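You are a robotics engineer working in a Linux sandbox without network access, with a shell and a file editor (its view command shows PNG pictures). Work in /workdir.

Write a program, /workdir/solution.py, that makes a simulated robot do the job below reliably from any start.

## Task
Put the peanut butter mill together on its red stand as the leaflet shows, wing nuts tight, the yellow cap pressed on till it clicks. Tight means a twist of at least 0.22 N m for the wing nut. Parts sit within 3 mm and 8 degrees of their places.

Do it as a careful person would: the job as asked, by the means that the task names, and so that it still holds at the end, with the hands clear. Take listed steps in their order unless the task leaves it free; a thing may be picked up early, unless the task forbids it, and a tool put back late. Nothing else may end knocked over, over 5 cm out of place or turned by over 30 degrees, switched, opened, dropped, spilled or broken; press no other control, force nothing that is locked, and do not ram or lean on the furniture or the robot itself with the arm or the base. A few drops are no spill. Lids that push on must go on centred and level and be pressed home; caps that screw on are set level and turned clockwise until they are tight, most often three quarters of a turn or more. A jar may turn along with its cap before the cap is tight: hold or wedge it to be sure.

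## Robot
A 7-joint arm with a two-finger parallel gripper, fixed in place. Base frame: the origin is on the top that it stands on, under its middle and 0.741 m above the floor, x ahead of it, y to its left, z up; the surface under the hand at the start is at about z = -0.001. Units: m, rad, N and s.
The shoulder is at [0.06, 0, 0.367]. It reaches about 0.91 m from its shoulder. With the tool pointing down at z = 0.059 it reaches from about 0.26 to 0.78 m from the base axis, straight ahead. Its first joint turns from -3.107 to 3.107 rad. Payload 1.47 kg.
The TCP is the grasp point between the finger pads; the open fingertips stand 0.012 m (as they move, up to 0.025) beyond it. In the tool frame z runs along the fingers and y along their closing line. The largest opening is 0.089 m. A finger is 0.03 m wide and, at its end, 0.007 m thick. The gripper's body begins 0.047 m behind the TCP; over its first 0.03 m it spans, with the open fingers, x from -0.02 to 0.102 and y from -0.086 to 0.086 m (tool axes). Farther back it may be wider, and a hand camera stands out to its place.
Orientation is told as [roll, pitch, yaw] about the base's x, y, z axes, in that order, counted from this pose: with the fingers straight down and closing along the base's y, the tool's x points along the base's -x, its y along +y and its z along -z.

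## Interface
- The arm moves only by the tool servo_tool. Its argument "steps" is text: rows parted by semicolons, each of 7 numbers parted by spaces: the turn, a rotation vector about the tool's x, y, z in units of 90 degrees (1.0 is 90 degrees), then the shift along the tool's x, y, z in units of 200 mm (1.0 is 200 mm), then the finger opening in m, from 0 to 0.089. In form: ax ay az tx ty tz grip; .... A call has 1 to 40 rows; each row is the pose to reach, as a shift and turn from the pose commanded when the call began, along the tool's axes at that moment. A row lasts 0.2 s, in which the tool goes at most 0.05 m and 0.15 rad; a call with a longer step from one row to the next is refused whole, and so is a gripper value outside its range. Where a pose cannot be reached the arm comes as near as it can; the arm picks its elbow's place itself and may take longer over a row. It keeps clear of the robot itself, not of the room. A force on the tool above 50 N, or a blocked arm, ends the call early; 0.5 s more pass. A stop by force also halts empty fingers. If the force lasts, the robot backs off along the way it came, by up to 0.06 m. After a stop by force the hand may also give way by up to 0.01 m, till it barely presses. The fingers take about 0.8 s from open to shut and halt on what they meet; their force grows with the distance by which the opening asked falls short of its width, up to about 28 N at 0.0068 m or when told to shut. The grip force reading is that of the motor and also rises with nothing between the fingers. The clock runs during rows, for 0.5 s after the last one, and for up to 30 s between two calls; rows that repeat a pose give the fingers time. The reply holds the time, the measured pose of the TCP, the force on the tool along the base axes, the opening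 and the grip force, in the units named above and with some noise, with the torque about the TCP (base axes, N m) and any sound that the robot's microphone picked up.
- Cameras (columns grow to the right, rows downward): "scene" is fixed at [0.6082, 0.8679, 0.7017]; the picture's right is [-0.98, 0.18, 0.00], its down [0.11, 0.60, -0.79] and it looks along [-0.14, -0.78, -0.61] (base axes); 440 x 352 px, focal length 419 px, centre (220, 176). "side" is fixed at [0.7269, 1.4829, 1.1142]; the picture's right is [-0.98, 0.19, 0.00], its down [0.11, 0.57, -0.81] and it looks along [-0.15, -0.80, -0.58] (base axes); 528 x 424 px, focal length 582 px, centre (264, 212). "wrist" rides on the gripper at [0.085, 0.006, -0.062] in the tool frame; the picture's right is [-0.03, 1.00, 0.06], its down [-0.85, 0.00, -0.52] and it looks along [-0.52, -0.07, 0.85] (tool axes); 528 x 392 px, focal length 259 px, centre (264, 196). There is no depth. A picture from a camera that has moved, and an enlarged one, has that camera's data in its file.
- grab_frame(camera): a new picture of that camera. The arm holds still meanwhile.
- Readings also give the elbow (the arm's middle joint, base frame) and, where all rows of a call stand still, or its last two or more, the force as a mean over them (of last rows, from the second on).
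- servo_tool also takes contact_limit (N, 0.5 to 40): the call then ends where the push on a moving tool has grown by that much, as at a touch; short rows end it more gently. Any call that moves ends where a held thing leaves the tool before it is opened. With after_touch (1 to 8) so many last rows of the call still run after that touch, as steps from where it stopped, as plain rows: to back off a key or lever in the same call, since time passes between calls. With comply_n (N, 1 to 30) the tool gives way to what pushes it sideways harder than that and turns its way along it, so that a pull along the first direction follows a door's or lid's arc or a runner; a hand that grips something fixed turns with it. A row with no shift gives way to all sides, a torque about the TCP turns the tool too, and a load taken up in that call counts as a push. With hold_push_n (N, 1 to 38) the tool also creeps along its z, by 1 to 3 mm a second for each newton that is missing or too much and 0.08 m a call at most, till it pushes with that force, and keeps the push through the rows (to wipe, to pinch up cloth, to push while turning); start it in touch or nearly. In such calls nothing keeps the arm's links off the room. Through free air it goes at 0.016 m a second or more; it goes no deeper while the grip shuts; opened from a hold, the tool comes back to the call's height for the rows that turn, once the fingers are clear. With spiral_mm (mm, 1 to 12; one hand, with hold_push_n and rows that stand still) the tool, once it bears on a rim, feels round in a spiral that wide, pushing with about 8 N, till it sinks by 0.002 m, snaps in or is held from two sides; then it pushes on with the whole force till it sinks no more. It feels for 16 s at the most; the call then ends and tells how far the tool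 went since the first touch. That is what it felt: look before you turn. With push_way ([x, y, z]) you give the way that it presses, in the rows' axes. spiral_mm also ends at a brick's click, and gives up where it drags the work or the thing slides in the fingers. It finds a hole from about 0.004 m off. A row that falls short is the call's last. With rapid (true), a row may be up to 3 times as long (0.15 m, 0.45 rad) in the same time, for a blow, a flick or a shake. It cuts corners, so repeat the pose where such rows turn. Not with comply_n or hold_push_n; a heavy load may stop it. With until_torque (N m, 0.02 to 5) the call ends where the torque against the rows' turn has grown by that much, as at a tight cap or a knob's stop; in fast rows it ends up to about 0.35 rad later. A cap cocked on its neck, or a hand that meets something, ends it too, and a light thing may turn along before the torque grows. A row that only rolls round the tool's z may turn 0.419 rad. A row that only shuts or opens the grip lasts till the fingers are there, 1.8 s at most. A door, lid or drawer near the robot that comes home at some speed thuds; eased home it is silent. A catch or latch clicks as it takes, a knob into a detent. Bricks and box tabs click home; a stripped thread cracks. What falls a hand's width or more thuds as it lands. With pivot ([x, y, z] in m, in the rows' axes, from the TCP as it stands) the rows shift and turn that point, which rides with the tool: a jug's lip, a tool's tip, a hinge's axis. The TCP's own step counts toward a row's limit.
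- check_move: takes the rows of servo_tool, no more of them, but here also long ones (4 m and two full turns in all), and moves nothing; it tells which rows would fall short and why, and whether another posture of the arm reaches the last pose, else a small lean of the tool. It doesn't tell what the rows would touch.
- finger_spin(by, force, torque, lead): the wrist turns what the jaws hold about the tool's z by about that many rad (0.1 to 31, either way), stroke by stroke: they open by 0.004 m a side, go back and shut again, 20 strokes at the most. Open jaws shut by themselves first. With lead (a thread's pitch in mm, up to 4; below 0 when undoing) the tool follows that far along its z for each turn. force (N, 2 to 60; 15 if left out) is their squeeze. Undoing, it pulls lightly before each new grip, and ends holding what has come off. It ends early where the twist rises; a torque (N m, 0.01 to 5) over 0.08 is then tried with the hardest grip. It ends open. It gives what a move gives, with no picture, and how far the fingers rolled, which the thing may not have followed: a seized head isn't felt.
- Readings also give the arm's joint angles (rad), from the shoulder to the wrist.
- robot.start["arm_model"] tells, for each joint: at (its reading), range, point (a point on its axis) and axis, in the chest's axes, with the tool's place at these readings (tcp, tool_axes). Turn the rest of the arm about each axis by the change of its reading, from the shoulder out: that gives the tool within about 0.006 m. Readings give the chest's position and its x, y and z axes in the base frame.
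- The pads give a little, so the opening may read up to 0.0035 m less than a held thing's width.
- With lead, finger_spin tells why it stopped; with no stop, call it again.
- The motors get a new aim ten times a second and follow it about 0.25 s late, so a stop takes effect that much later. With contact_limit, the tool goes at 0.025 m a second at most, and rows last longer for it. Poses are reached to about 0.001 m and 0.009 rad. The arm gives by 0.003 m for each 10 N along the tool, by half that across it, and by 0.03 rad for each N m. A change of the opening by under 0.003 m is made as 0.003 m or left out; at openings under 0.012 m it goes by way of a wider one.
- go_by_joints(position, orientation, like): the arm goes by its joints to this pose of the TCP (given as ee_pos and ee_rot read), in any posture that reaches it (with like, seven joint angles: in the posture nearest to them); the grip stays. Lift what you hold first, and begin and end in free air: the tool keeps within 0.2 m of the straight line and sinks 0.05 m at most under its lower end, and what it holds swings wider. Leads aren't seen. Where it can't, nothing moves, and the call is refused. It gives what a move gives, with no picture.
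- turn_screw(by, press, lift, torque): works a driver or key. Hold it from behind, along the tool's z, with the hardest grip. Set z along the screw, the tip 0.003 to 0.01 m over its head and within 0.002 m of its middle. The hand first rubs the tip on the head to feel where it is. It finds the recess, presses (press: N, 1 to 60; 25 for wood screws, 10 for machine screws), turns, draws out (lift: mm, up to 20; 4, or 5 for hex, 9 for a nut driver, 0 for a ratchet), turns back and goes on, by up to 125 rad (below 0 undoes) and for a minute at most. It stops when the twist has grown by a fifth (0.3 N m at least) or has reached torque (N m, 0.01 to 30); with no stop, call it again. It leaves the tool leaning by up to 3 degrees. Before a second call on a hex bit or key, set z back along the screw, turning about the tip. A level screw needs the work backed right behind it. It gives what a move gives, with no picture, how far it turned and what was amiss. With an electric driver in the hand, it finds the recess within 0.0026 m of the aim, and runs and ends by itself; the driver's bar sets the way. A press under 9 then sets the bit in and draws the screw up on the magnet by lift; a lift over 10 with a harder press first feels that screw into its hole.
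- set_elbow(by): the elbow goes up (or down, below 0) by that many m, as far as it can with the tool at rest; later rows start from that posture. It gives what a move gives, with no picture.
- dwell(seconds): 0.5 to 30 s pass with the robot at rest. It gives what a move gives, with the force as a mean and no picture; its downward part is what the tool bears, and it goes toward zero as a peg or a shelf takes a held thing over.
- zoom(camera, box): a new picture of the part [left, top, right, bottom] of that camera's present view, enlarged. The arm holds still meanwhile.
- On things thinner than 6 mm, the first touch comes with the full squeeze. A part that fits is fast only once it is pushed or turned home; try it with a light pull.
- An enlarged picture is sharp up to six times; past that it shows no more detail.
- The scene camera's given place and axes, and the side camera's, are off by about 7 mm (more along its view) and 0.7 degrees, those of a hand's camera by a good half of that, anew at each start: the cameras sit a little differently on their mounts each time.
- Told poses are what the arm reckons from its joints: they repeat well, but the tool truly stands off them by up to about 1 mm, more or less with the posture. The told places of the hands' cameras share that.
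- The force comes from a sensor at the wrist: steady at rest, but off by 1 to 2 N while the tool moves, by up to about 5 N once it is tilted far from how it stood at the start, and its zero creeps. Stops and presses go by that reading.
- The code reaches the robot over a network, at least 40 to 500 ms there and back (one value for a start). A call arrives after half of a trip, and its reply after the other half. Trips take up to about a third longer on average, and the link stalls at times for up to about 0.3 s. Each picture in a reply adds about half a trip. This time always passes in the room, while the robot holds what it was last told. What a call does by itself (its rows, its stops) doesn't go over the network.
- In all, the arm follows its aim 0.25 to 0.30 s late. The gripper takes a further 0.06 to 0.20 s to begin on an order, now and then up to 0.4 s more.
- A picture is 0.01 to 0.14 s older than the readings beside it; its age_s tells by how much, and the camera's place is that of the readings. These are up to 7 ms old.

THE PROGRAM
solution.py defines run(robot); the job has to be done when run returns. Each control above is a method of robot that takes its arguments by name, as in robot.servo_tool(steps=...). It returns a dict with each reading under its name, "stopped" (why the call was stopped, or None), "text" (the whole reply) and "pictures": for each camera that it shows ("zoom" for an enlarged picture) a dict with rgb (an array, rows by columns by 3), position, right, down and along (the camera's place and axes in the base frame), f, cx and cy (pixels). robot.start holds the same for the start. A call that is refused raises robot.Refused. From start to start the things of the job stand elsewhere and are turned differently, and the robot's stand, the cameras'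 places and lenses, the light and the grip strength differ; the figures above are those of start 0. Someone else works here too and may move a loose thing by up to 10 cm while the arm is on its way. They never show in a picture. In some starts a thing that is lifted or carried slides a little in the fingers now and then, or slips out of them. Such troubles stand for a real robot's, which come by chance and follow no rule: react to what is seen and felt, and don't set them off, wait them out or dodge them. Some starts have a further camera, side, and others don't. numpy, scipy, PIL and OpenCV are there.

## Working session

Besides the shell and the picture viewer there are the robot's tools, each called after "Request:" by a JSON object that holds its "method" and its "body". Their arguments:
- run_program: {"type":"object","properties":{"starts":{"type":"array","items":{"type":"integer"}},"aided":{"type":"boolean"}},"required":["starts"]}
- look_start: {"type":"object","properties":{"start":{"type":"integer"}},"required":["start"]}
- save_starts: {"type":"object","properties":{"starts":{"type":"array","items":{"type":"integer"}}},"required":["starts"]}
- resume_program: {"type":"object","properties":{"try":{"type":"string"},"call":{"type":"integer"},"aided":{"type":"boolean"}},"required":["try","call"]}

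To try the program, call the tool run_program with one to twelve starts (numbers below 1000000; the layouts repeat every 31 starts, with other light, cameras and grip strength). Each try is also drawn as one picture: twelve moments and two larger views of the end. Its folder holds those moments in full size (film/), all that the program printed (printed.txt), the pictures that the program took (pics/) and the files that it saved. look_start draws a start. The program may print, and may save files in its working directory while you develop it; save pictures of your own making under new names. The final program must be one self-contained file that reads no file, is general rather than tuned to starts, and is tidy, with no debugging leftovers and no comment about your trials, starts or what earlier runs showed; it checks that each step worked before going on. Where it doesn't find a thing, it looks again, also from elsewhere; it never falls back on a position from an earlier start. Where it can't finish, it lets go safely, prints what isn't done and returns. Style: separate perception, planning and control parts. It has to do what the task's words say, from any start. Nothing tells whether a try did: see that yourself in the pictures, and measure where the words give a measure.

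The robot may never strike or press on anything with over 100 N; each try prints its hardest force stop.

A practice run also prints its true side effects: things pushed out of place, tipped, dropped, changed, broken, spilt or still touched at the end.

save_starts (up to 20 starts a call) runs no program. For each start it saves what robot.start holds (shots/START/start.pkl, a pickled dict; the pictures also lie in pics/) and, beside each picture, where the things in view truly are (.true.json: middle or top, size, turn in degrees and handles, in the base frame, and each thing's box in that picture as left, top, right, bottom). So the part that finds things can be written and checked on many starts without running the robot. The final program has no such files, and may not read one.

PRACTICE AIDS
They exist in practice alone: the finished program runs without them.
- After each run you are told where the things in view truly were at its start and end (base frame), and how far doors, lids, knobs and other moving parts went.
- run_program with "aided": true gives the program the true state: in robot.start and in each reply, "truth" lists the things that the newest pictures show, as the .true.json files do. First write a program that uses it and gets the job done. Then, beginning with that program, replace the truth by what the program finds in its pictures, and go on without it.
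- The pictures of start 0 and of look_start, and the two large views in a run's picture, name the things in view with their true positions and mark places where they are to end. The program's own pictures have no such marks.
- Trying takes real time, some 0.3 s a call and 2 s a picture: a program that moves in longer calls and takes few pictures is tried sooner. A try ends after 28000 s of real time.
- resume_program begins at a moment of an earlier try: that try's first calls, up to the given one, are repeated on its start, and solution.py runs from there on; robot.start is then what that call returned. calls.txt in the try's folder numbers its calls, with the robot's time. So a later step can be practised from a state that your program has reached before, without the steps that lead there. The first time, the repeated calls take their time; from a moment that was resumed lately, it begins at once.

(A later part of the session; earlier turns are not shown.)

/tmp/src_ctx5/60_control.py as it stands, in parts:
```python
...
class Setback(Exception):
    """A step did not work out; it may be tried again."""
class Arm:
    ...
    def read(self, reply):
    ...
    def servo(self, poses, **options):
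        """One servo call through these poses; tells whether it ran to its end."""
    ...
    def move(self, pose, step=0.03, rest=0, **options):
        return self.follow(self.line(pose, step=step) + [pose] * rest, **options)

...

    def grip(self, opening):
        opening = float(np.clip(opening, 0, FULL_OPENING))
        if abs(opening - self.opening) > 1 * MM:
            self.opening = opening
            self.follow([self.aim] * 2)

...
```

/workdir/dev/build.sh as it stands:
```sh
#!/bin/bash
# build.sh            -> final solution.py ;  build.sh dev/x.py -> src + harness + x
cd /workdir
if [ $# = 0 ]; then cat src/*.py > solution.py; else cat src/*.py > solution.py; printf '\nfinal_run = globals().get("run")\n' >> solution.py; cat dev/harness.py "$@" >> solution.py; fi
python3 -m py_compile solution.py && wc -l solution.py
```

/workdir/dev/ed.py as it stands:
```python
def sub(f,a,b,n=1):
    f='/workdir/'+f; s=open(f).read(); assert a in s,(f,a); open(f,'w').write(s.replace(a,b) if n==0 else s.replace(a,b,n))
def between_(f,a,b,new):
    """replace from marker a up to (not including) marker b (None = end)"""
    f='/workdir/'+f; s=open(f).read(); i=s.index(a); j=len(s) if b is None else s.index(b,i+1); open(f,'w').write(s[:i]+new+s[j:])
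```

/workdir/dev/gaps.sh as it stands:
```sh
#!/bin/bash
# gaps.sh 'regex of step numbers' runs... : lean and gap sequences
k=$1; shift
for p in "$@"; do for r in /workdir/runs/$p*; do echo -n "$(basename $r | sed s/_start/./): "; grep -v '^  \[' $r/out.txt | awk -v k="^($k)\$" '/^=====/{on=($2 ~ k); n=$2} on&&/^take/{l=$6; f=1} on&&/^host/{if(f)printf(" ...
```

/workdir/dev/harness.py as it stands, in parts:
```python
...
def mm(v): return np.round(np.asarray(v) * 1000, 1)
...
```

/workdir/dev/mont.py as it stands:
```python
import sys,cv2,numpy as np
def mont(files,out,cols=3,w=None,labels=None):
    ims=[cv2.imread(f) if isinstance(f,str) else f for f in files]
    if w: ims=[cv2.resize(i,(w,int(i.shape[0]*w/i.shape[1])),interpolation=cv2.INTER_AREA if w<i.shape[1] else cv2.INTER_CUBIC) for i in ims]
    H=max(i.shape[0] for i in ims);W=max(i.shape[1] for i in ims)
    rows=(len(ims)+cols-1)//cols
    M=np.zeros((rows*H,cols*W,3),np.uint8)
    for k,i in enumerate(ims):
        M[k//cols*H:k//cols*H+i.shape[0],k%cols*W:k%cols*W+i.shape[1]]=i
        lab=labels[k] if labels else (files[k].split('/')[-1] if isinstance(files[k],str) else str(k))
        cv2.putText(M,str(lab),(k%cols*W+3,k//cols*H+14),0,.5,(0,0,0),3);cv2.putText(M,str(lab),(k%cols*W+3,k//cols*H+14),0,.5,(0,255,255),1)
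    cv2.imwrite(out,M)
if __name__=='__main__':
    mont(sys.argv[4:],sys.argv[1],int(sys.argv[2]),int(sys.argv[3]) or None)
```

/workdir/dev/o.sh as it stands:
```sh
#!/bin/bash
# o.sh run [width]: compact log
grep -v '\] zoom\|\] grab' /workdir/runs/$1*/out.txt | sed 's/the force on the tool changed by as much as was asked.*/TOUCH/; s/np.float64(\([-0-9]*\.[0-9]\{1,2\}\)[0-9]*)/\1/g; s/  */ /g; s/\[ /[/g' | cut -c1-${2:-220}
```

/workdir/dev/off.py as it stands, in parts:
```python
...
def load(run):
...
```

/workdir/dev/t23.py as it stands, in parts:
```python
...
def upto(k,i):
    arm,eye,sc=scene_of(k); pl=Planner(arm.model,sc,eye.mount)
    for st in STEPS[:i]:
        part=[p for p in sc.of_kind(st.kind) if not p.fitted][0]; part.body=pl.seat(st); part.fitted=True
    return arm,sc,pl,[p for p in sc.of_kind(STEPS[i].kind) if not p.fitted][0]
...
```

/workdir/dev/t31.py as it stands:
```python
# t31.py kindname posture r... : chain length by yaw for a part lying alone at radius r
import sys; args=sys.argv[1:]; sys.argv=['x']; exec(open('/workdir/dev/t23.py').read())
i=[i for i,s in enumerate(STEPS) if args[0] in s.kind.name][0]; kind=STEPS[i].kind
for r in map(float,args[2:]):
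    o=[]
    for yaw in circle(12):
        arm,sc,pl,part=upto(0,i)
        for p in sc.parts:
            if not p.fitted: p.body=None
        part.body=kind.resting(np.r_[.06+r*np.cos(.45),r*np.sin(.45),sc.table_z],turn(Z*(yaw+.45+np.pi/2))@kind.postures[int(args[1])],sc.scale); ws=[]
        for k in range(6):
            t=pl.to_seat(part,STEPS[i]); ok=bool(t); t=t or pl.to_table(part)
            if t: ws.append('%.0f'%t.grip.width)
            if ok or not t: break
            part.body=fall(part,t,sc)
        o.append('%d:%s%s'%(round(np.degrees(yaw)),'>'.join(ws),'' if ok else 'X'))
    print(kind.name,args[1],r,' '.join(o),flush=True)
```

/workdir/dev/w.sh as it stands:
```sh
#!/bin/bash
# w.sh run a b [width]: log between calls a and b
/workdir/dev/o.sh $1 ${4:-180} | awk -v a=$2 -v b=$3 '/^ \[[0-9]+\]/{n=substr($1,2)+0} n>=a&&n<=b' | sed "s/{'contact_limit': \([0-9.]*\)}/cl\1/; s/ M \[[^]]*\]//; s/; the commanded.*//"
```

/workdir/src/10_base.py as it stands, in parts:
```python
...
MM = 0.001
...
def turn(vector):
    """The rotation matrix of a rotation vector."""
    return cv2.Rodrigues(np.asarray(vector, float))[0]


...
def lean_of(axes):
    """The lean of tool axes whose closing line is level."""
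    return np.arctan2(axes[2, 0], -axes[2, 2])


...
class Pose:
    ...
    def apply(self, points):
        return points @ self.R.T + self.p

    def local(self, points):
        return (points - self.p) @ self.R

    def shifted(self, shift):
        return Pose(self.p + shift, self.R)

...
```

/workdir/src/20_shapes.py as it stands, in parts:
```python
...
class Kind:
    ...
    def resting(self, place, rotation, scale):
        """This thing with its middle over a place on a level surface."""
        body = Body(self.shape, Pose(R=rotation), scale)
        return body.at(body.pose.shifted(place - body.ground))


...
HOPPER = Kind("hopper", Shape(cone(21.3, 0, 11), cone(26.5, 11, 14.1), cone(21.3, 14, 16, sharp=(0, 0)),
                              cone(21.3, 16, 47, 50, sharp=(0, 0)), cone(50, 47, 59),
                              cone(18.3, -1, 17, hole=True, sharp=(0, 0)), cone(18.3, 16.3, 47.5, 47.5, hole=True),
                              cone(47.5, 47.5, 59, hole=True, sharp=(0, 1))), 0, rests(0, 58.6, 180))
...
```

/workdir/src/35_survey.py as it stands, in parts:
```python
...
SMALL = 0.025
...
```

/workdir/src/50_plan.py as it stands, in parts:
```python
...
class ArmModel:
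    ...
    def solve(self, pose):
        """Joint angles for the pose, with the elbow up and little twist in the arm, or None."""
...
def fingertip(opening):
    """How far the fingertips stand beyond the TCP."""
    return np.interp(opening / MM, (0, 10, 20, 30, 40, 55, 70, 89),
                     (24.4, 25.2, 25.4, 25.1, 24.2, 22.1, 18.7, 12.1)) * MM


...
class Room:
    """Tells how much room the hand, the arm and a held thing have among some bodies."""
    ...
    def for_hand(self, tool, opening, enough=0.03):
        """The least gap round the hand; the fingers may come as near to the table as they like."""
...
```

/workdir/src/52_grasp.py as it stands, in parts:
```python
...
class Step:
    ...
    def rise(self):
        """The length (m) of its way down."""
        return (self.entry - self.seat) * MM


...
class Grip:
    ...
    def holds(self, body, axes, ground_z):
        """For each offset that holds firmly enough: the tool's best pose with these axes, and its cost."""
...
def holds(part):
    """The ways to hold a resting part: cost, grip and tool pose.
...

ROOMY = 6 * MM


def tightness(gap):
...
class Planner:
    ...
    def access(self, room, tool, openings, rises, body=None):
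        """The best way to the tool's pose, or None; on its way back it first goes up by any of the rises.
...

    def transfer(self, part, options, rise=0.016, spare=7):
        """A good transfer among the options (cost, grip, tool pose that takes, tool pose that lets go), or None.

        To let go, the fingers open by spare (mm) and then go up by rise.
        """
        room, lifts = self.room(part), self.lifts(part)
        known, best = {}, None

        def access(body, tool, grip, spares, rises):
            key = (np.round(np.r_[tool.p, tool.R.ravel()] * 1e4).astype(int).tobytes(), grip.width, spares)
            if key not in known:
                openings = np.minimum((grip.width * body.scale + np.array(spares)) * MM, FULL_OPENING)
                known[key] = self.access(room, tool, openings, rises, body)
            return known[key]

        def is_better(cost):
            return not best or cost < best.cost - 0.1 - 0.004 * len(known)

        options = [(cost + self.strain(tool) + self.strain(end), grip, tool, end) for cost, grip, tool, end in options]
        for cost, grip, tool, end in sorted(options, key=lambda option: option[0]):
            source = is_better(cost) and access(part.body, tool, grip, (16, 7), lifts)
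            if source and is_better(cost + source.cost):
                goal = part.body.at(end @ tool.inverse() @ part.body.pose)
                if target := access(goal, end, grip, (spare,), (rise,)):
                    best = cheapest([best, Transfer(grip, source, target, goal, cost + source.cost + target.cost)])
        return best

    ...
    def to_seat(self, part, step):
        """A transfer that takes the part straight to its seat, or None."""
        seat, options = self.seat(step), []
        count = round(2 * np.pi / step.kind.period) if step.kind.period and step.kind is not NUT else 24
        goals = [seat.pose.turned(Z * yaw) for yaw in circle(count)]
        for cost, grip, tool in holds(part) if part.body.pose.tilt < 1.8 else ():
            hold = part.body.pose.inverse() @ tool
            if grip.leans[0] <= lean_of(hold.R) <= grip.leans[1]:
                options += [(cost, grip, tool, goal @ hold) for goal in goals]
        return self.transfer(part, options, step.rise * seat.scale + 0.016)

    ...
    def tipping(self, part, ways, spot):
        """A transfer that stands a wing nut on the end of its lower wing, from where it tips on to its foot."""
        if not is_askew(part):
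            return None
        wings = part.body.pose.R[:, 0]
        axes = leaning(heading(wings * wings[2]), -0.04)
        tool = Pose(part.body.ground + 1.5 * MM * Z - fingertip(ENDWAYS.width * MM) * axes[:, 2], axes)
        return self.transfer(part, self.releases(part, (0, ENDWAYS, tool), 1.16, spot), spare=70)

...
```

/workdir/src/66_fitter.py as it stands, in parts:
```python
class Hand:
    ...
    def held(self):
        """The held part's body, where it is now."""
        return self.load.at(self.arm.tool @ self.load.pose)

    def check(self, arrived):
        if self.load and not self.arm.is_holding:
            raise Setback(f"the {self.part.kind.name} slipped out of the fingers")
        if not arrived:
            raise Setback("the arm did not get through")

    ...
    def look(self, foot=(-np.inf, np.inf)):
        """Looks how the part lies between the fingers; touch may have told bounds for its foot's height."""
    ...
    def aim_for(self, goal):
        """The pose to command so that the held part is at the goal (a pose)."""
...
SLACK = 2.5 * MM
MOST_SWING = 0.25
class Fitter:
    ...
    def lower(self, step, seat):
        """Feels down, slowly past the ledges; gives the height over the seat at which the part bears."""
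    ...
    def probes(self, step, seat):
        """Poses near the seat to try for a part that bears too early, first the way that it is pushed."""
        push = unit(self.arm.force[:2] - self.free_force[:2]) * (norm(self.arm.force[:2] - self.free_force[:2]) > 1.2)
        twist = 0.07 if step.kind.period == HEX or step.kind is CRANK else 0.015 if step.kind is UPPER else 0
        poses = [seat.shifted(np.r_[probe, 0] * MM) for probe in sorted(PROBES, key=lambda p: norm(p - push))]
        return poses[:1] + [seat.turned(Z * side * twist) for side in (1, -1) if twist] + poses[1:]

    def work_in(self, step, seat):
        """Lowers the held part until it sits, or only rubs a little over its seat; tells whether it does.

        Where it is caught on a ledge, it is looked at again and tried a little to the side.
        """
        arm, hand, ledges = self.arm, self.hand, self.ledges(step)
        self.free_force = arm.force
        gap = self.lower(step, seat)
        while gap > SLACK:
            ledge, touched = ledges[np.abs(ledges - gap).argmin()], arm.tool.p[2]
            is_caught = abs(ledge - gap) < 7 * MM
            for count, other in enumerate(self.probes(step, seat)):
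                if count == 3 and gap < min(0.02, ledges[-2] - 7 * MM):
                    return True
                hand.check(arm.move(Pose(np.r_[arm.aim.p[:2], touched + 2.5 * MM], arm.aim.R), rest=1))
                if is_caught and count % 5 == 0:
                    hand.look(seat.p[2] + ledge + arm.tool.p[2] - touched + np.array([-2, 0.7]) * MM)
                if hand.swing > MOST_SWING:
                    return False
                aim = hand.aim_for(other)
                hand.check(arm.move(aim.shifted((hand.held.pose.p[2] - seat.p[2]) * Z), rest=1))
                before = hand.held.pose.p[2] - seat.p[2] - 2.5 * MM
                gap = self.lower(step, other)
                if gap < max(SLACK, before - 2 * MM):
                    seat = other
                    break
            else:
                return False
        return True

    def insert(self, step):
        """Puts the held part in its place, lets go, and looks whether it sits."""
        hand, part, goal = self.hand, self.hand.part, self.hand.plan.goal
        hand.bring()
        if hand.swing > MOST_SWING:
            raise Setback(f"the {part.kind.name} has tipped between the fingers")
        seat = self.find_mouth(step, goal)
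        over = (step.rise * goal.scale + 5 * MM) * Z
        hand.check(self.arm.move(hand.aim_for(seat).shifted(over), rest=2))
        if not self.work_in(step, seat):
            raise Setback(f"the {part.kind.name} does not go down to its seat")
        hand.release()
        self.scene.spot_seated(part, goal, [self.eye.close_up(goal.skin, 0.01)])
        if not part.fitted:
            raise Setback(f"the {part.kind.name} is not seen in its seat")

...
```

```bash
cd /workdir && dev/o.sh 029 | grep -E '^(R |####|Trace|  File|.*Error)' | cut -c1-130; grep spiral_mm runs/029*/out.txt | sed 's/.*} //; s/ M \[[^]]*\]//' | cut -c1-330 | awk 'NR%4==1'
```

```text
##### wing nut 1.372099668346223
R 0 gap 1.2 slid [0.5 0.1 0. ] [-0. -0. -0.5]
R 1 gap 2.9 spiral [1.9 -1.4 0.9] 14 tilt 2.4 slid [-1. 0.2 0. ] [0. 0. 0.5]
R 1 gap 1.1 slid [-0.1 0.5 0. ] [-0. -0. -0.6]
R 1.5 gap 4.3 spiral [-0. 0.1 1.7] 6 tilt 1.0 slid [0.9 -1.1 -2.3] [0. 0. 0.1]
R 1.5 gap 3.1 spiral [0.1 -0.5 0.2] 7 tilt 1.2 slid [0.4 -0.1 0. ] [0. -0. 0.2]
R 2 gap 5.5 spiral [1.5 -0.9 1.6] 6 tilt 1.0 slid [-0.9 1.3 0. ] [0. -0. 0.8]
R 2 gap 5.3 spiral [0.1 0.2 2.4] 11 tilt 1.6 slid [0.3 -0.7 0. ] [0. 0. 0.8]
R 3 gap 6.1 spiral [0.5 -0.2 2.2] 7 tilt 1.1 slid [0.8 -0.8 -2.6] [0. 0. -0.6]
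R 3 gap 4.5 spiral [1. -0.7 0.7] 7 tilt 1.3 slid [0. -0.3 -2.7] [0. 0. -0.1]
##### blue spring 0.0
R 0 gap 26.2 spiral [-0.8 -1.5 -13.3] 8 tilt 0.2 slid [0.1 0. 0. ] [0. -0. 0.]
R 1 gap 11.3 spiral [-1.2 -1.3 -13.2] 20 tilt 1.0 slid [4.1 0.5 -4.3] [0. -0. 0.8]
R 1 gap 25.5 spiral [-2.1 -1.4 -17.5] 11 tilt 0.5 slid [1. 0.1 1. ] [0. -0. 0.7]
R 1.5 gap 26.1 spiral [-1.1 -0.7 -16.6] 10 tilt 0.9 slid [-0. 0.1 -0. ] [0. -0. 0.3]
R 1.5 gap 10.6 spiral [-1.3 -1. -16.3] 7 tilt 0.4 slid [-0.2 0. 0. ] [-0. 0. -0.1]
R 2 gap 26.2 spiral [-1.6 -0.9 -16.5] 11 tilt 0.3 slid [-0.1 -0.2 0. ] [0. -0. 0.]
R 2 gap 25.8 spiral [-1.9 -1. -16.6] 10 tilt 0.5 slid [-0. 0.2 0. ] [-0. -0. 0.]
R 3 gap 10.2 spiral [-2.1 -1.3 -16.5] 7 tilt 0.5 slid [0.7 -0. 1. ] [0. -0. 0.6]
R 3 gap 26.8 spiral [-0.8 0.2 10.8] 11 tilt 0.6 slid [0.1 -0.1 0. ] [0. 0. -0.]
##### black spacer 0.2
R 0 gap 0.2 slid [-0.4 -0.1 0. ] [-0. -0. 0.]
R 1 gap 51.8 spiral [-0.3 -0.4 0.4] 8 tilt 0.2 slid [0.3 0.1 0. ] [0. -0. -0.]
R 1 gap 0.2 slid [-0.6 -0.2 0. ] [0. 0. -0.]
R 1.5 gap 54.0 spiral [-0.9 -0.4 0.3] 8 tilt 0.2 slid [0.2 -0. 0. ] [0. -0. -0.]
R 1.5 gap 0.5 slid [-0.2 -0.2 0. ] [0. -0. 0.]
R 2 gap 53.9 spiral [-0.5 -0.9 0.1] 9 tilt 0.1 slid [0.3 0.2 0. ] [0. -0. 0.1]
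R 2 gap 53.6 spiral [-0.4 -1. 0.1] 9 tilt 0.2 slid [0. -0.1 0. ] [-0. 0. -0.]
R 3 gap 37.9 spiral [-0. -1.4 -0.2] 6 tilt 0.6 slid [-0.2 -0.2 -0. ] [0. -0. -0.1]
R 3 gap 53.5 spiral [-0.5 -0.8 -0.2] 11 tilt 0.3 slid [-0. -0. 0.] [0. 0. -0.1]
[568.5 198.6 139.5] F [ 0.5  0.8 -0.4] w 36.7 19.7 the tool went since the first touch: [0.0009, -0.0022, -0.0028] | stopped in row 2: it sank and bears again, or is held from two sides; the commanded pose is now the measured one
[568.1 199.7 143.7] F [ 0.8  0.4 -0.4] w 36.7 20.3 the tool went since the first touch: [-0.0002, -0.0003, -0.0009] | stopped in row 2: it sank and bears again, or is held from two sides; the commanded pose is now the measured one
[581.6 185.6 114.1] F [9.8 6.6 1.7] w 14.8 20.1 the tool went since the first touch: [-0.0015, -0.0014, 0.0002]
[576.7 185.1 114.1] F [ 0.2 -0.6  0.4] w 14.8 20.2 the tool went since the first touch: [-0.0042, -0.0004, -0.0425] | stopped in row 2: it sank and bears again, or is held from two sides; the commanded pose is now the measured one
[586.  189.9 104.1] F [ 0.  -0.1  0.1] w 16.0 19.7 the tool went since the first touch: [0.0001, -0.0004, -0.0375] | stopped in row 2: it sank and bears again, or is held from two sides; the commanded pose is now the measured one
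[586.4 189.4 103.5] F [-0.2 -0.1  0.2] w 16.0 20.1 the tool went since the first touch: [0.0006, 0.0006, -0.0372] | stopped in row 2: it sank and bears again, or is held from two sides; the commanded pose is now the measured one
```

```bash
cd /workdir && cat > /tmp/e.py <<'E'
exec(open('/workdir/dev/ed.py').read())
sub('src/60_control.py',"    def grip(self, opening):",'''    def spiral(self, push):
        """Bears down and feels round in a spiral, then follows the way in if there is one."""
        self.servo([self.aim] * 2, hold_push_n=push, spiral_mm=4, push_way=(-Z @ self.aim.R).tolist())
        self.aim = self.tool

    def grip(self, opening):''')
between_('src/66_fitter.py',"    def work_in(self, step, seat):","    def insert(self, step):",'''    def feel_round(self, step, seat):
        """Feels round with a small part that bears too early; gives the pose at which it sank, or None."""
        if self.hand.load.radius > SMALL or not step.rise:
            return None
        before = self.hand.held.pose.p[2]
        self.arm.spiral(5)
        self.hand.check(True)
        foot = self.hand.held.pose.p
        return Pose(np.r_[foot[:2], seat.p[2]], seat.R) if foot[2] < before - 1 * MM else None

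    def tap_round(self, step, seat, gap):
        """Lifts a part that bears too early and tries beside; gives the pose at which it sank, or None.

        Where it is caught on a ledge, that tells its height, and it is looked at again.
        """
        arm, hand, ledges = self.arm, self.hand, self.ledges(step)
        ledge, touched = ledges[np.abs(ledges - gap).argmin()], arm.tool.p[2]
        for count, other in enumerate(self.probes(step, seat)[:3 if self.only_rubs(step, gap) else None]):
            hand.check(arm.move(Pose(np.r_[arm.aim.p[:2], touched + 2.5 * MM], arm.aim.R), rest=1))
            if abs(ledge - gap) < 7 * MM and count % 5 == 0:
                hand.look(seat.p[2] + ledge + arm.tool.p[2] - touched + np.array([-2, 0.7]) * MM)
            if hand.swing > MOST_SWING:
                raise Setback(f"the {hand.part.kind.name} has tipped between the fingers")
            lifted = hand.held.pose.p[2] - seat.p[2]
            hand.check(arm.move(hand.aim_for(other).shifted(lifted * Z), rest=1))
            if self.lower(step, other) < max(SLACK, lifted - 4.5 * MM):
                return other
        return None

    def only_rubs(self, step, gap):
        """Whether a part that bears so high over its seat is past all ledges and nearly down."""
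        return gap < min(0.02, self.ledges(step)[-2] - 7 * MM)

    def work_in(self, step, seat):
        """Lowers the held part until it sits, or only rubs a little over its seat; tells whether it does."""
        self.free_force = self.arm.force
        self.lower(step, seat)
        for _ in range(8):
            gap = self.hand.held.pose.p[2] - seat.p[2]
            if gap < SLACK:
                return True
            seat = self.feel_round(step, seat) or self.tap_round(step, seat, gap)
            if not seat:
                break
        return self.only_rubs(step, gap)

''')
E
python3 /tmp/e.py; cat > /tmp/x.py <<'E'
import sys; sys.argv=['x']; exec(open('/workdir/dev/t23.py').read())
arm,sc,pl,part=upto(0,12); kind=HOPPER; r=.74
for p in sc.parts:
    if not p.fitted: p.body=None
part.body=kind.resting(np.r_[.06+r*np.cos(.45),r*np.sin(.45),sc.table_z],turn(Z*(.45+np.pi/2))@kind.postures[1],sc.scale)
room=pl.room(part); itself=Room([part.body],-1,pl.camera)
for cost,grip,tool in holds(part):
    if grip.width>10 and abs(tool.R[2,1])<.1 and arm.model.solve(tool) is not None:
        w=grip.width*MM*sc.scale; print(grip.width,round(cost,2),round(lean_of(tool.R),2),mm(itself.for_hand(tool,w+3*MM,1*MM)),mm(itself.for_hand(tool,w+7*MM,1*MM)),mm(room.for_hand(tool,w+7*MM)),bool(pl.access(room,tool,[w+.016,w+.007],(.01,),part.body)),mm(part.body.pose.local(tool.apply(fingertip(w)*Z))))
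E
python3 /tmp/x.py
```

```text
42.6 0.72 0.4 -3.4 -3.6 30.0 False [-0.  -7.4 10.4]
42.6 0.72 0.4 1.0 1.0 30.0 True [ 0.  -4.9 -9.4]
42.6 0.0 0.4 -3.4 -1.4 30.0 False [-0.  -6.3  0.4]
42.6 0.72 0.55 -3.4 -3.4 30.0 False [-0.  -6.  11.4]
42.6 0.72 0.55 1.0 1.0 30.0 True [-0.  -5.2 -6.6]
42.6 0.0 0.55 -3.4 -1.4 30.0 False [-0.  -6.   1.4]
42.6 0.72 0.67 -3.4 -3.4 30.0 False [-0.  -4.7 12. ]
42.6 0.72 0.67 -2.5 -1.4 30.0 False [-0.  -6.  -1.9]
42.6 0.0 0.67 -3.4 -1.4 30.0 False [-0.  -6.   2.1]
42.6 0.72 0.8 -3.4 -2.7 30.0 False [-0.  -3.3 12.6]
42.6 0.72 0.8 -3.4 -1.4 30.0 False [-0.  -5.9  0.8]
42.6 0.0 0.8 -3.4 -1.4 30.0 False [-0.  -5.8  2.9]
42.6 0.72 0.95 -3.4 -1.5 30.0 False [-0.  -1.6 12.9]
42.6 0.0 0.95 -3.4 -1.4 26.5 False [-0.  -5.5  3.7]
42.6 0.72 1.1 -2.8 -1.4 18.1 False [-0.   0.1 13. ]
42.6 0.0 1.1 -2.8 -1.4 9.2 False [-0.  -5.1  4.5]
```

```bash
cd /workdir && cat > /tmp/e.py <<'E'
exec(open('/workdir/dev/ed.py').read())
f='src/52_grasp.py'
sub(f,"rise=0.016, spare=7):","rise=0.016, spares=SPARES):")
sub(f,"To let go, the fingers open by spare (mm) and then go up by rise.","To let go, the fingers open by any of the spares (mm) and then go up by rise.")
sub(f,"def access(body, tool, grip, spares, rises):","def access(body, tool, grip, margins, rises):")
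sub(f,"grip.width, spares)\n","grip.width, margins, rises)\n")
sub(f,"np.array(spares)) * MM","np.array(margins)) * MM")
sub(f,"grip, (16, 7), lifts)","grip, SPARES, lifts)")
sub(f,"grip, (spare,), (rise,))","grip, spares, (rise,))")
sub(f,"step.rise * seat.scale + 0.016)","step.rise * seat.scale + 0.016, SPARES[1:])")
sub(f,"spare=70","spares=(70,)")
sub(f,"ROOMY = 6 * MM\n","ROOMY = 6 * MM\nSPARES = (16, 7)\n")
E
python3 /tmp/e.py; python3 dev/t31.py hopper 1 .74 .8 .85 & python3 dev/t31.py worm 1 .74 .8 .85; wait
```

```text
feed worm 1 0.74 0:21>21>21 30:21>21 60:21>21 90:21>21 120:21>21 150:21>21 180:21>21 210:21>21 240:21>21 270:21>21 300:21>21 330:21>21
hopper 1 0.74 0:43>5 30:43>5 60:5 90:5 120:5 150:5 180:5 210:5 240:5 270:5 300:5 330:43>5
feed worm 1 0.8 0:33>21>21 30:21>21>21 60:21>21>21 90:X 120:21>21 150:21>21 180:21>21 210:21>21 240:21>21 270:X 300:21>21>21 330:21>21>21
hopper 1 0.8 0:43>5 30:43>5 60:5>5 90:5 120:5 150:5 180:5 210:5 240:5 270:5 300:5>5 330:43>5
feed worm 1 0.85 0:33>21>21 30:33>21>21 60:X 90:X 120:X 150:21>21 180:21>21 210:21>21 240:X 270:X 300:X 330:33>21>21
hopper 1 0.85 0:43>5 30:X 60:X 90:5>5 120:5 150:5 180:5 210:5 240:5 270:5>5 300:X 330:X
```

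```bash
cd /workdir && dev/build.sh dev/ck.py dev/e13.py && cp -r src /tmp/src_ctx7a && df -h /workdir | tail -1 && du -sh runs
```

```text
2473 solution.py
/dev/vda        252G  4.1G   78G   6% /
2.5G	runs
```

Request:
{"method": "run_program", "body": {"starts": [64,68,69,70,71,72], "aided": true}}

```text
start 64: the program ran to its end; ended at 1383 s after 617 calls; force stops 0; side effects: none; picture: runs/030_start64/film.png
truly, at the start (base frame, m): brass bush middle [0.301, -0.166, 0.005], turned 13.0 degrees; white thrust ring middle [0.469, -0.397, -0.006], turned 30.0 degrees; mill spindle middle [0.552, -0.307, 0.072], turned -150.0 degrees; toothed grinding plate middle [0.741, -0.331, 0.0], turned -153.0 degrees; feed worm middle [0.643, -0.405, 0.022], turned -147.0 degrees; red upper plate middle [-0.043, -0.376, 0.003], turned 72.0 degrees; black spacer middle [0.587, -0.43, -0.001], turned 147.0 degrees; blue spring middle [0.403, -0.384, -0.002], turned 47.0 degrees; black spacer middle [0.487, -0.217, -0.001], turned -140.0 degrees; blue spring middle [0.177, -0.301, -0.002], turned -88.0 degrees; steel hopper middle [0.63, -0.104, 0.019], turned 175.0 degrees; mill crank middle [0.259, -0.46, 0.019], turned 177.0 degrees; wing nut middle [0.178, -0.386, -0.001], turned -158.0 degrees; wing nut middle [0.365, -0.08, -0.001], turned -65.0 degrees; yellow end cap middle [0.206, -0.124, -0.002], turned 156.0 degrees; leaflet middle [0.246, -0.662, 0.132], turned 171.0 degrees
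truly, at the end (base frame, m): brass bush middle [0.315, -0.318, 0.048], turned -5.0 degrees; white thrust ring middle [0.315, -0.318, 0.067], turned -4.0 degrees; mill spindle middle [0.314, -0.319, 0.113], turned -123.0 degrees; toothed grinding plate middle [0.315, -0.319, 0.085], turned 177.0 degrees; feed worm middle [0.314, -0.318, 0.127], turned 178.0 degrees; red upper plate middle [0.315, -0.318, 0.098], turned 176.0 degrees; black spacer middle [0.384, -0.322, 0.077], turned -178.0 degrees; blue spring middle [0.246, -0.312, 0.102], turned 15.0 degrees; black spacer middle [0.246, -0.313, 0.077], turned 78.0 degrees; steel hopper middle [0.315, -0.318, 0.128], turned 141.0 degrees; mill crank middle [0.263, -0.316, 0.185], turned 177.0 degrees; wing nut middle [0.245, -0.313, 0.12], turned -43.0 degrees; wing nut middle [0.384, -0.323, 0.12], turned -143.0 degrees; yellow end cap middle [0.314, -0.319, 0.189], turned 4.0 degrees; spindle block middle [0.552, -0.307, 0.01], turned -147.0 degrees
[412] Setback: the wing nut does not go down to its seat.
[601] The mill is put together.
[601] calls 601 real 1504 cpu 92 sim 1382.3

start 68: the program ran to its end; ended at 1052 s after 582 calls; force stops 0; side effects: none; picture: runs/030_start68/film.png
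truly, at the start (base frame, m): brass bush middle [0.504, -0.074, 0.008], turned -170.0 degrees; white thrust ring middle [0.413, 0.101, -0.003], turned 59.0 degrees; mill spindle middle [0.639, 0.166, 0.077], turned 77.0 degrees; toothed grinding plate middle [0.689, 0.341, 0.003], turned 122.0 degrees; feed worm middle [0.595, -0.054, 0.025], turned -38.0 degrees; red upper plate middle [0.276, -0.138, 0.005], turned -159.0 degrees; black spacer middle [0.249, -0.003, 0.002], turned 159.0 degrees; blue spring middle [0.247, 0.12, 0.001], turned 108.0 degrees; black spacer middle [0.48, 0.165, 0.002], turned -100.0 degrees; blue spring middle [0.353, 0.204, 0.001], turned -45.0 degrees; steel hopper middle [0.821, 0.216, 0.022], turned 81.0 degrees; mill crank middle [0.434, -0.196, 0.023], turned -63.0 degrees; wing nut middle [0.337, 0.119, 0.001], turned 165.0 degrees; wing nut middle [0.529, 0.198, 0.001], turned -51.0 degrees; yellow end cap middle [0.302, -0.037, 0.001], turned -89.0 degrees; leaflet middle [0.705, -0.221, 0.119], turned -144.0 degrees
truly, at the end (base frame, m): brass bush middle [0.445, 0.006, 0.052], turned -144.0 degrees; white thrust ring middle [0.444, 0.006, 0.071], turned -22.0 degrees; mill spindle middle [0.445, 0.005, 0.119], turned 100.0 degrees; toothed grinding plate middle [0.445, 0.005, 0.091], turned 100.0 degrees; feed worm middle [0.445, 0.005, 0.134], turned -20.0 degrees; red upper plate middle [0.445, 0.006, 0.103], turned 40.0 degrees; black spacer middle [0.391, -0.041, 0.082], turned -14.0 degrees; black spacer middle [0.5, 0.052, 0.082], turned -89.0 degrees; blue spring middle [0.391, -0.041, 0.108], turned -44.0 degrees; steel hopper middle [0.445, 0.005, 0.135], turned 17.0 degrees; mill crank middle [0.405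, -0.029, 0.194], turned -140.0 degrees; wing nut middle [0.499, 0.053, 0.127], turned 113.0 degrees; wing nut middle [0.39, -0.041, 0.127], turned -63.0 degrees; yellow end cap middle [0.444, 0.005, 0.197], turned -19.0 degrees; spindle block middle [0.639, 0.166, 0.013], turned -119.0 degrees
[64] Setback: the brass bush slipped out of the fingers.
[182] Setback: the black spacer slipped out of the fingers.
[515] Setback: the crank slipped out of the fingers.
[582] The mill is put together.
[582] calls 582 real 1182 cpu 124 sim 1052.1

start 69: the program ran to its end; ended at 955 s after 565 calls; force stops 0; side effects: none; picture: runs/030_start69/film.png
truly, at the start (base frame, m): brass bush middle [0.335, 0.023, 0.01], turned -143.0 degrees; white thrust ring middle [0.689, -0.046, -0.001], turned 52.0 degrees; mill spindle middle [0.654, -0.174, 0.078], turned 20.0 degrees; toothed grinding plate middle [0.329, -0.36, 0.006], turned 161.0 degrees; feed worm middle [0.579, -0.04, 0.027], turned 142.0 degrees; red upper plate middle [0.168, -0.226, 0.008], turned -176.0 degrees; black spacer middle [0.422, -0.083, 0.004], turned 69.0 degrees; blue spring middle [0.634, -0.258, 0.003], turned 175.0 degrees; black spacer middle [0.514, -0.149, 0.004], turned -70.0 degrees; blue spring middle [0.289, -0.118, 0.003], turned 131.0 degrees; steel hopper middle [0.766, -0.276, 0.024], turned -57.0 degrees; mill crank middle [0.517, -0.306, 0.024], turned 36.0 degrees; wing nut middle [0.096, -0.316, 0.004], turned 63.0 degrees; wing nut middle [0.168, -0.414, 0.004], turned 40.0 degrees; yellow end cap middle [-0.014, -0.229, 0.003], turned 30.0 degrees
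truly, at the end (base frame, m): brass bush middle [0.374, -0.225, 0.053], turned -175.0 degrees; white thrust ring middle [0.373, -0.225, 0.072], turned -24.0 degrees; mill spindle middle [0.374, -0.225, 0.119], turned -3.0 degrees; toothed grinding plate middle [0.374, -0.225, 0.091], turned 57.0 degrees; feed worm middle [0.373, -0.225, 0.133], turned 117.0 degrees; red upper plate middle [0.374, -0.224, 0.103], turned -2.0 degrees; black spacer middle [0.444, -0.227, 0.082], turned 64.0 degrees; blue spring middle [0.444, -0.227, 0.107], turned 172.0 degrees; black spacer middle [0.303, -0.222, 0.082], turned 125.0 degrees; steel hopper middle [0.374, -0.225, 0.134], turned -164.0 degrees; mill crank middle [0.322, -0.222, 0.192], turned 177.0 degrees; wing nut middle [0.444, -0.227, 0.126], turned -129.0 degrees; wing nut middle [0.304, -0.222, 0.126], turned 46.0 degrees; yellow end cap middle [0.373, -0.225, 0.194], turned 163.0 degrees
[491] Setback: the yellow cap slipped out of the fingers.
[553] The mill is put together.
[553] calls 553 real 1100 cpu 101 sim 954.6

start 70: the program ran to its end; ended at 1063 s after 495 calls; force stops 0; side effects: none; picture: runs/030_start70/film.png
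truly, at the start (base frame, m): brass bush middle [0.311, 0.293, 0.012], turned 87.0 degrees; white thrust ring middle [0.167, 0.079, 0.0], turned -94.0 degrees; mill spindle middle [0.513, 0.346, 0.08], turned 79.0 degrees; toothed grinding plate middle [0.514, 0.181, 0.007], turned -150.0 degrees; feed worm middle [0.285, 0.201, 0.029], turned -153.0 degrees; red upper plate middle [0.221, -0.081, 0.009], turned -109.0 degrees; black spacer middle [0.448, -0.083, 0.005], turned -88.0 degrees; blue spring middle [0.434, -0.049, 0.004], turned 139.0 degrees; black spacer middle [0.403, 0.419, 0.005], turned 126.0 degrees; blue spring middle [0.443, -0.012, 0.004], turned 139.0 degrees; steel hopper middle [0.779, 0.213, 0.025], turned 57.0 degrees; mill crank middle [0.556, 0.054, 0.026], turned 19.0 degrees; wing nut middle [0.619, 0.395, 0.005], turned 32.0 degrees; wing nut middle [0.496, -0.003, 0.005], turned -15.0 degrees; yellow end cap middle [0.355, -0.095, 0.004], turned 151.0 degrees; spindle block middle [0.513, 0.346, 0.017], turned -126.0 degrees
truly, at the end (base frame, m): brass bush middle [0.418, 0.085, 0.055], turned 62.0 degrees; white thrust ring middle [0.418, 0.085, 0.074], turned 150.0 degrees; mill spindle middle [0.418, 0.085, 0.121], turned 48.0 degrees; toothed grinding plate middle [0.419, 0.084, 0.093], turned -133.0 degrees; feed worm middle [0.418, 0.085, 0.135], turned 168.0 degrees; red upper plate middle [0.418, 0.085, 0.105], turned 49.0 degrees; black spacer middle [0.372, 0.031, 0.084], turned 173.0 degrees; blue spring middle [0.464, 0.138, 0.109], turned 114.0 degrees; black spacer middle [0.464, 0.138, 0.084], turned 115.0 degrees; blue spring middle [0.372, 0.032, 0.109], turned -172.0 degrees; steel hopper middle [0.419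, 0.085, 0.136], turned 76.0 degrees; mill crank middle [0.384, 0.045, 0.194], turned -132.0 degrees; wing nut middle [0.464, 0.138, 0.128], turned -119.0 degrees; wing nut middle [0.372, 0.031, 0.128], turned 75.0 degrees; yellow end cap middle [0.418, 0.084, 0.197], turned -175.0 degrees
[191] Setback: the upper plate is not between the fingers.
[193] Setback: the upper plate is not where it was.
[495] The mill is put together.
[495] calls 495 real 1164 cpu 110 sim 1062.5

start 71: the program ran to its end; ended at 1031 s after 549 calls; force stops 0; side effects: none; picture: runs/030_start71/film.png
truly, at the start (base frame, m): brass bush middle [0.785, 0.225, 0.007], turned -173.0 degrees; white thrust ring middle [0.38, 0.114, -0.004], turned 83.0 degrees; mill spindle middle [0.532, 0.109, 0.076], turned -65.0 degrees; toothed grinding plate middle [0.581, -0.05, 0.002], turned 41.0 degrees; feed worm middle [0.528, 0.324, 0.024], turned 76.0 degrees; red upper plate middle [0.267, -0.154, 0.004], turned -130.0 degrees; black spacer middle [0.426, 0.236, 0.001], turned 16.0 degrees; blue spring middle [0.341, 0.079, 0.0], turned -80.0 degrees; black spacer middle [0.367, -0.07, 0.001], turned -119.0 degrees; blue spring middle [0.188, -0.191, 0.0], turned -128.0 degrees; steel hopper middle [0.751, 0.076, 0.021], turned -18.0 degrees; mill crank middle [0.469, -0.213, 0.022], turned -124.0 degrees; wing nut middle [0.681, 0.273, 0.0], turned -142.0 degrees; wing nut middle [0.298, 0.087, 0.0], turned 57.0 degrees; yellow end cap middle [0.341, -0.198, 0.0], turned -56.0 degrees; spindle block middle [0.532, 0.109, 0.012], turned 178.0 degrees
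truly, at the end (base frame, m): brass bush middle [0.422, 0.015, 0.051], turned -128.0 degrees; mill spindle middle [0.422, 0.015, 0.118], turned -73.0 degrees; toothed grinding plate middle [0.422, 0.015, 0.09], turned 166.0 degrees; feed worm middle [0.421, 0.014, 0.133], turned -14.0 degrees; red upper plate middle [0.422, 0.016, 0.103], turned 46.0 degrees; blue spring middle [0.472, 0.067, 0.107], turned 160.0 degrees; black spacer middle [0.371, -0.036, 0.081], turned -98.0 degrees; blue spring middle [0.371, -0.035, 0.107], turned -128.0 degrees; steel hopper middle [0.422, 0.015, 0.134], turned -93.0 degrees; mill crank middle [0.385, -0.024, 0.193], turned -133.0 degrees; wing nut middle [0.371, -0.036, 0.126], turned -25.0 degrees; wing nut middle [0.472, 0.067, 0.126], turned 34.0 degrees; yellow end cap middle [0.421, 0.014, 0.196], turned -25.0 degrees; spindle block middle [0.532, 0.109, 0.012], turned 178.0 degrees
[141] Setback: the feed worm is not between the fingers.
[143] Setback: the feed worm is not where it was.
[548] The mill is put together.
[548] calls 548 real 1142 cpu 105 sim 1031.0

start 72: the program ran to its end; ended at 1141 s after 745 calls; force stops 0; side effects: none; picture: runs/030_start72/film.png
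truly, at the start (base frame, m): brass bush middle [0.534, 0.366, 0.013], turned 95.0 degrees; white thrust ring middle [0.716, 0.273, 0.002], turned -47.0 degrees; mill spindle middle [0.599, 0.243, 0.079], turned 2.0 degrees; toothed grinding plate middle [0.711, 0.504, 0.008], turned -24.0 degrees; feed worm middle [0.232, 0.26, 0.029], turned 96.0 degrees; red upper plate middle [0.35, -0.074, 0.01], turned -117.0 degrees; black spacer middle [0.45, 0.307, 0.007], turned 111.0 degrees; blue spring middle [0.314, 0.218, 0.006], turned 126.0 degrees; black spacer middle [0.31, 0.155, 0.007], turned -149.0 degrees; steel hopper middle [0.665, 0.359, 0.026], turned 65.0 degrees; mill crank middle [0.462, -0.045, 0.027], turned 72.0 degrees; wing nut middle [0.365, 0.049, 0.006], turned 118.0 degrees; wing nut middle [0.505, 0.455, 0.006], turned -40.0 degrees; yellow end cap middle [0.202, -0.123, 0.006], turned -55.0 degrees
truly, at the end (base frame, m): brass bush middle [0.454, 0.127, 0.055], turned 71.0 degrees; white thrust ring middle [0.454, 0.127, 0.074], turned 3.0 degrees; mill spindle middle [0.454, 0.127, 0.12], turned -9.0 degrees; toothed grinding plate middle [0.454, 0.127, 0.092], turned -69.0 degrees; feed worm middle [0.454, 0.128, 0.134], turned 51.0 degrees; red upper plate middle [0.454, 0.127, 0.104], turned -130.0 degrees; black spacer middle [0.498, 0.18, 0.084], turned 102.0 degrees; blue spring middle [0.409, 0.074, 0.109], turned -80.0 degrees; black spacer middle [0.409, 0.074, 0.084], turned -160.0 degrees; blue spring middle [0.498, 0.18, 0.109], turned 139.0 degrees; steel hopper middle [0.665, 0.359, 0.026], turned 65.0 degrees; mill crank middle [0.462, -0.045, 0.027], turned 72.0 degrees; wing nut middle [0.388, 0.332, 0.008], turned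 133.0 degrees; wing nut middle [0.498, 0.18, 0.133], turned -14.0 degrees; yellow end cap middle [0.202, -0.123, 0.006], turned -55.0 degrees; spindle block middle [0.599, 0.243, 0.018], turned -105.0 degrees
[263] Setback: the wing nut is not seen in its seat.
[360] Setback: the wing nut does not go down to its seat.
[402] Setback: the wing nut has tipped between the fingers.
[468] Setback: the wing nut does not go down to its seat.
[509] Setback: the wing nut has tipped between the fingers.
[550] Setback: the wing nut has tipped between the fingers.
[608] Setback: the wing nut has tipped between the fingers.
[666] Setback: the wing nut has tipped between the fingers.
[708] Setback: the wing nut has tipped between the fingers.
[733] Setback: the wing nut has tipped between the fingers.
[744] Not done: wing nut, wing nut, hopper, crank, yellow cap
[744] calls 744 real 1226 cpu 121 sim 1140.8
```

```bash
cd /workdir; dev/w.sh 030_start72 247 300 | grep -v 'go_by' | cut -c1-190 | head -40; dev/gaps.sh '[0-9]+' 030 | sed 's/ l[-0-9.]*:/:/g' | sed -E 's/ \|[0-9]+: -?[01]\.[0-9]( \|[0-9]+: -?[01]\.[0-9])*( \||$)/\2/g' | cut -c1-200;  python3 dev/mont.py v/a.png 3 400 $(ls runs/030_start72/o_02[56]*.jpg | tail -3)
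```

```text
refit True [0.2 0.6 -0. ] [-1.8 -2.2 0.2] [0.79 1. ] d[-0.1 0.4 -0.3] yaw -40.0 tilt 90
take [l0.20 y5 c0.0 > l-1.37 y56 c0.0 =0.9] w38
 [250] servo t398 [498.7 450.6 51.7] F [-0.4 -0.5 0.2] w 52.4 0.0 
 [251] servo t400 cl5 [500. 450.3 27.2] F [-0.2 -0.3 0.1] w 52.4 0.1 
 [252] servo t402 [499.9 450.3 26.9] F [-0.6 -0.4 0.2] w 36.4 24.5 
 [253] servo t403 [497.2 452.4 96.8] F [-0.1 -0.5 0.1] w 36.4 23.9 
 [256] servo t409 [500.7 199.9 161.4] F [2. 0.7 0.1] w 36.4 23.7 
inhand True [0.3 -0.1 0. ] [-0. 0. -2.2] [0.72 1. ] d[0.4 -0.2 0.2] yaw -12.0 tilt 0
host [-0.6 -0.1 -0. ] [0.65 0.05]
 [259] servo t411 [500.3 200.9 149.3] F [1.7 0.3 0.2] w 36.4 23.8 
 [260] servo t414 cl2.5 [500.7 200.4 139.6] F [2. 0.3 0.5] w 36.4 23.0 stopped in row 12: TOUCH
gap -0.9 [-0.2 -0.5] d[0.3 0.3 -0. ] yaw -12.0 tilt 0
 [261] servo t415 [500.7 200.4 139.6] F [1.7 0.3 0.3] w 43.5 0.0 
 [262] servo t417 [500.5 200.8 221.2] F [1.6 0.5 0.1] w 43.5 0.1 
seated False [0. 0. 0.] [0. 0. 0.] [0.41 1. ] d[0.1 0.4 -0.9] yaw -12.0 tilt 0
PRINT Setback: the wing nut is not seen in its seat.
===== 10 wing nut call 263
 [264] servo t420 [500.8 200.8 221.1] F [1.4 0.3 0.2] w 37.7 0.1 
refit True [-0.1 -0.1 0. ] [-1.8 -0.9 -0.1] [0.88 1. ] d[-0.2 0.8 -0.3] yaw 118.0 tilt 90
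take [l0.77 y112 c0.6 > l0.80 y90 c0.3 =2.9] w22.49496312836854
 [269] servo t429 [375.2 31. 58. ] F [-1.6 -0.4 0.4] w 37.7 0.1 
 [270] servo t432 cl5 [368.3 42. 28.9] F [-1.7 -0.2 0. ] w 37.7 0.0 
 [271] servo t433 [368.4 41.8 29.1] F [-1.5 -0.6 0.9] w 10.4 24.3 
 [272] servo t435 [396. -5.3 116.7] F [-1.6 -0.1 -0.2] w 10.4 24.2 
 [276] servo t443 [399.4 331.4 45.3] F [-1.8 -0.1 0. ] w 10.4 24.0 
 [277] servo t444 [399.1 330.4 45.5] F [-1.6 -0.2 -0.2] w 10.4 24.0 
 [278] servo t449 cl1.5 [398.5 330.6 28.8] F [-1.6 -0.3 0.7] w 10.4 24.1 stopped in row 19: TOUCH
 [279] servo t450 [398.5 330.7 28.8] F [-1.7 0. 0.3] w 37.2 0.0 
 [280] servo t452 [398.2 330.2 104.5] F [-1.6 -0.1 -0.1] w 37.2 0.0 
refit True [4.8 1. 0. ] [11.6 11.3 2.3] [0.88 1. ] d[-0.1 0. -0.3] yaw 135.0 tilt 90
refit True [-0.5 0.2 0. ] [2.1 2.1 -0.1] [0.81 1. ] d[0.4 -0.1 -0.3] yaw 135.0 tilt 90
 [284] servo t457 [397.1 339.2 94.9] F [-0.5 -0.4 0.3] w 37.2 0.1 
refit True [-0. -0. -0.] [-0. -0. 0.] [0.81 1. ] d[0.5 -0.1 -0.3] yaw 135.0 tilt 90
take [l-0.04 y90 c0.0 > l1.16 y-92 c0.5 =1.0] w21.6
 [286] servo t459 [397. 338.6 50.4] F [-0.1 -0.5 0.1] w 37.2 0.0 
 [287] servo t461 cl5 [396.7 339.2 25.3] F [-0.5 -0.5 0.2] w 37.2 0.0 
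 [288] servo t463 [396.7 339.2 25.4] F [-0.5 -0.5 0.5] w 20.9 23.6 
 [289] servo t464 [396. 337.7 95.1] F [-0.6 -0.5 0.3] w 20.9 23.5 
 [296] servo t478 [381.8 347.9 40.3] F [1.8 0.3 0.3] w 20.9 23.8 
 [297] servo t479 [381.8 348. 40.4] F [1.6 0.2 0.5] w 20.9 24.0 
030.64:  |5: 37.4 |7: 19.9 0.7 |10: 2.4 |11: 6.3 3.1 3.2 4.7 3.3 3.0 5.8 5.8 3.8 5.7 4.7 6.7 6.9 5.9 |11: 2.0 |12: 9.9 10.0 1.1
030.68:  |5: 54.1 |6: 50.6 |7: 36.5 36.1 1.2 |9: 7.4 |10: 4.0 |11: 3.0
030.69:  |0: 19.6 |5: 37.2 |9: 22.2 |14: 5.0
030.70:  |10: 4.2
030.71: 
030.72:  |7: 20.0 0.7 |10: 11.5 6.0 6.3 5.8 8.0 8.1 7.4 7.0 7.2 7.8 7.1 4.5 4.7 4.9 |10: 11.2 7.8 7.9 6.3 7.4 7.4 |10: 11.3 7.2 7.4 7.5 7.8 7.7 7.5 7.8 6.0 8.5 8.5 7.0 5.8 7.1 |10: 11.4 8.2 8.3 6.3 7.
```

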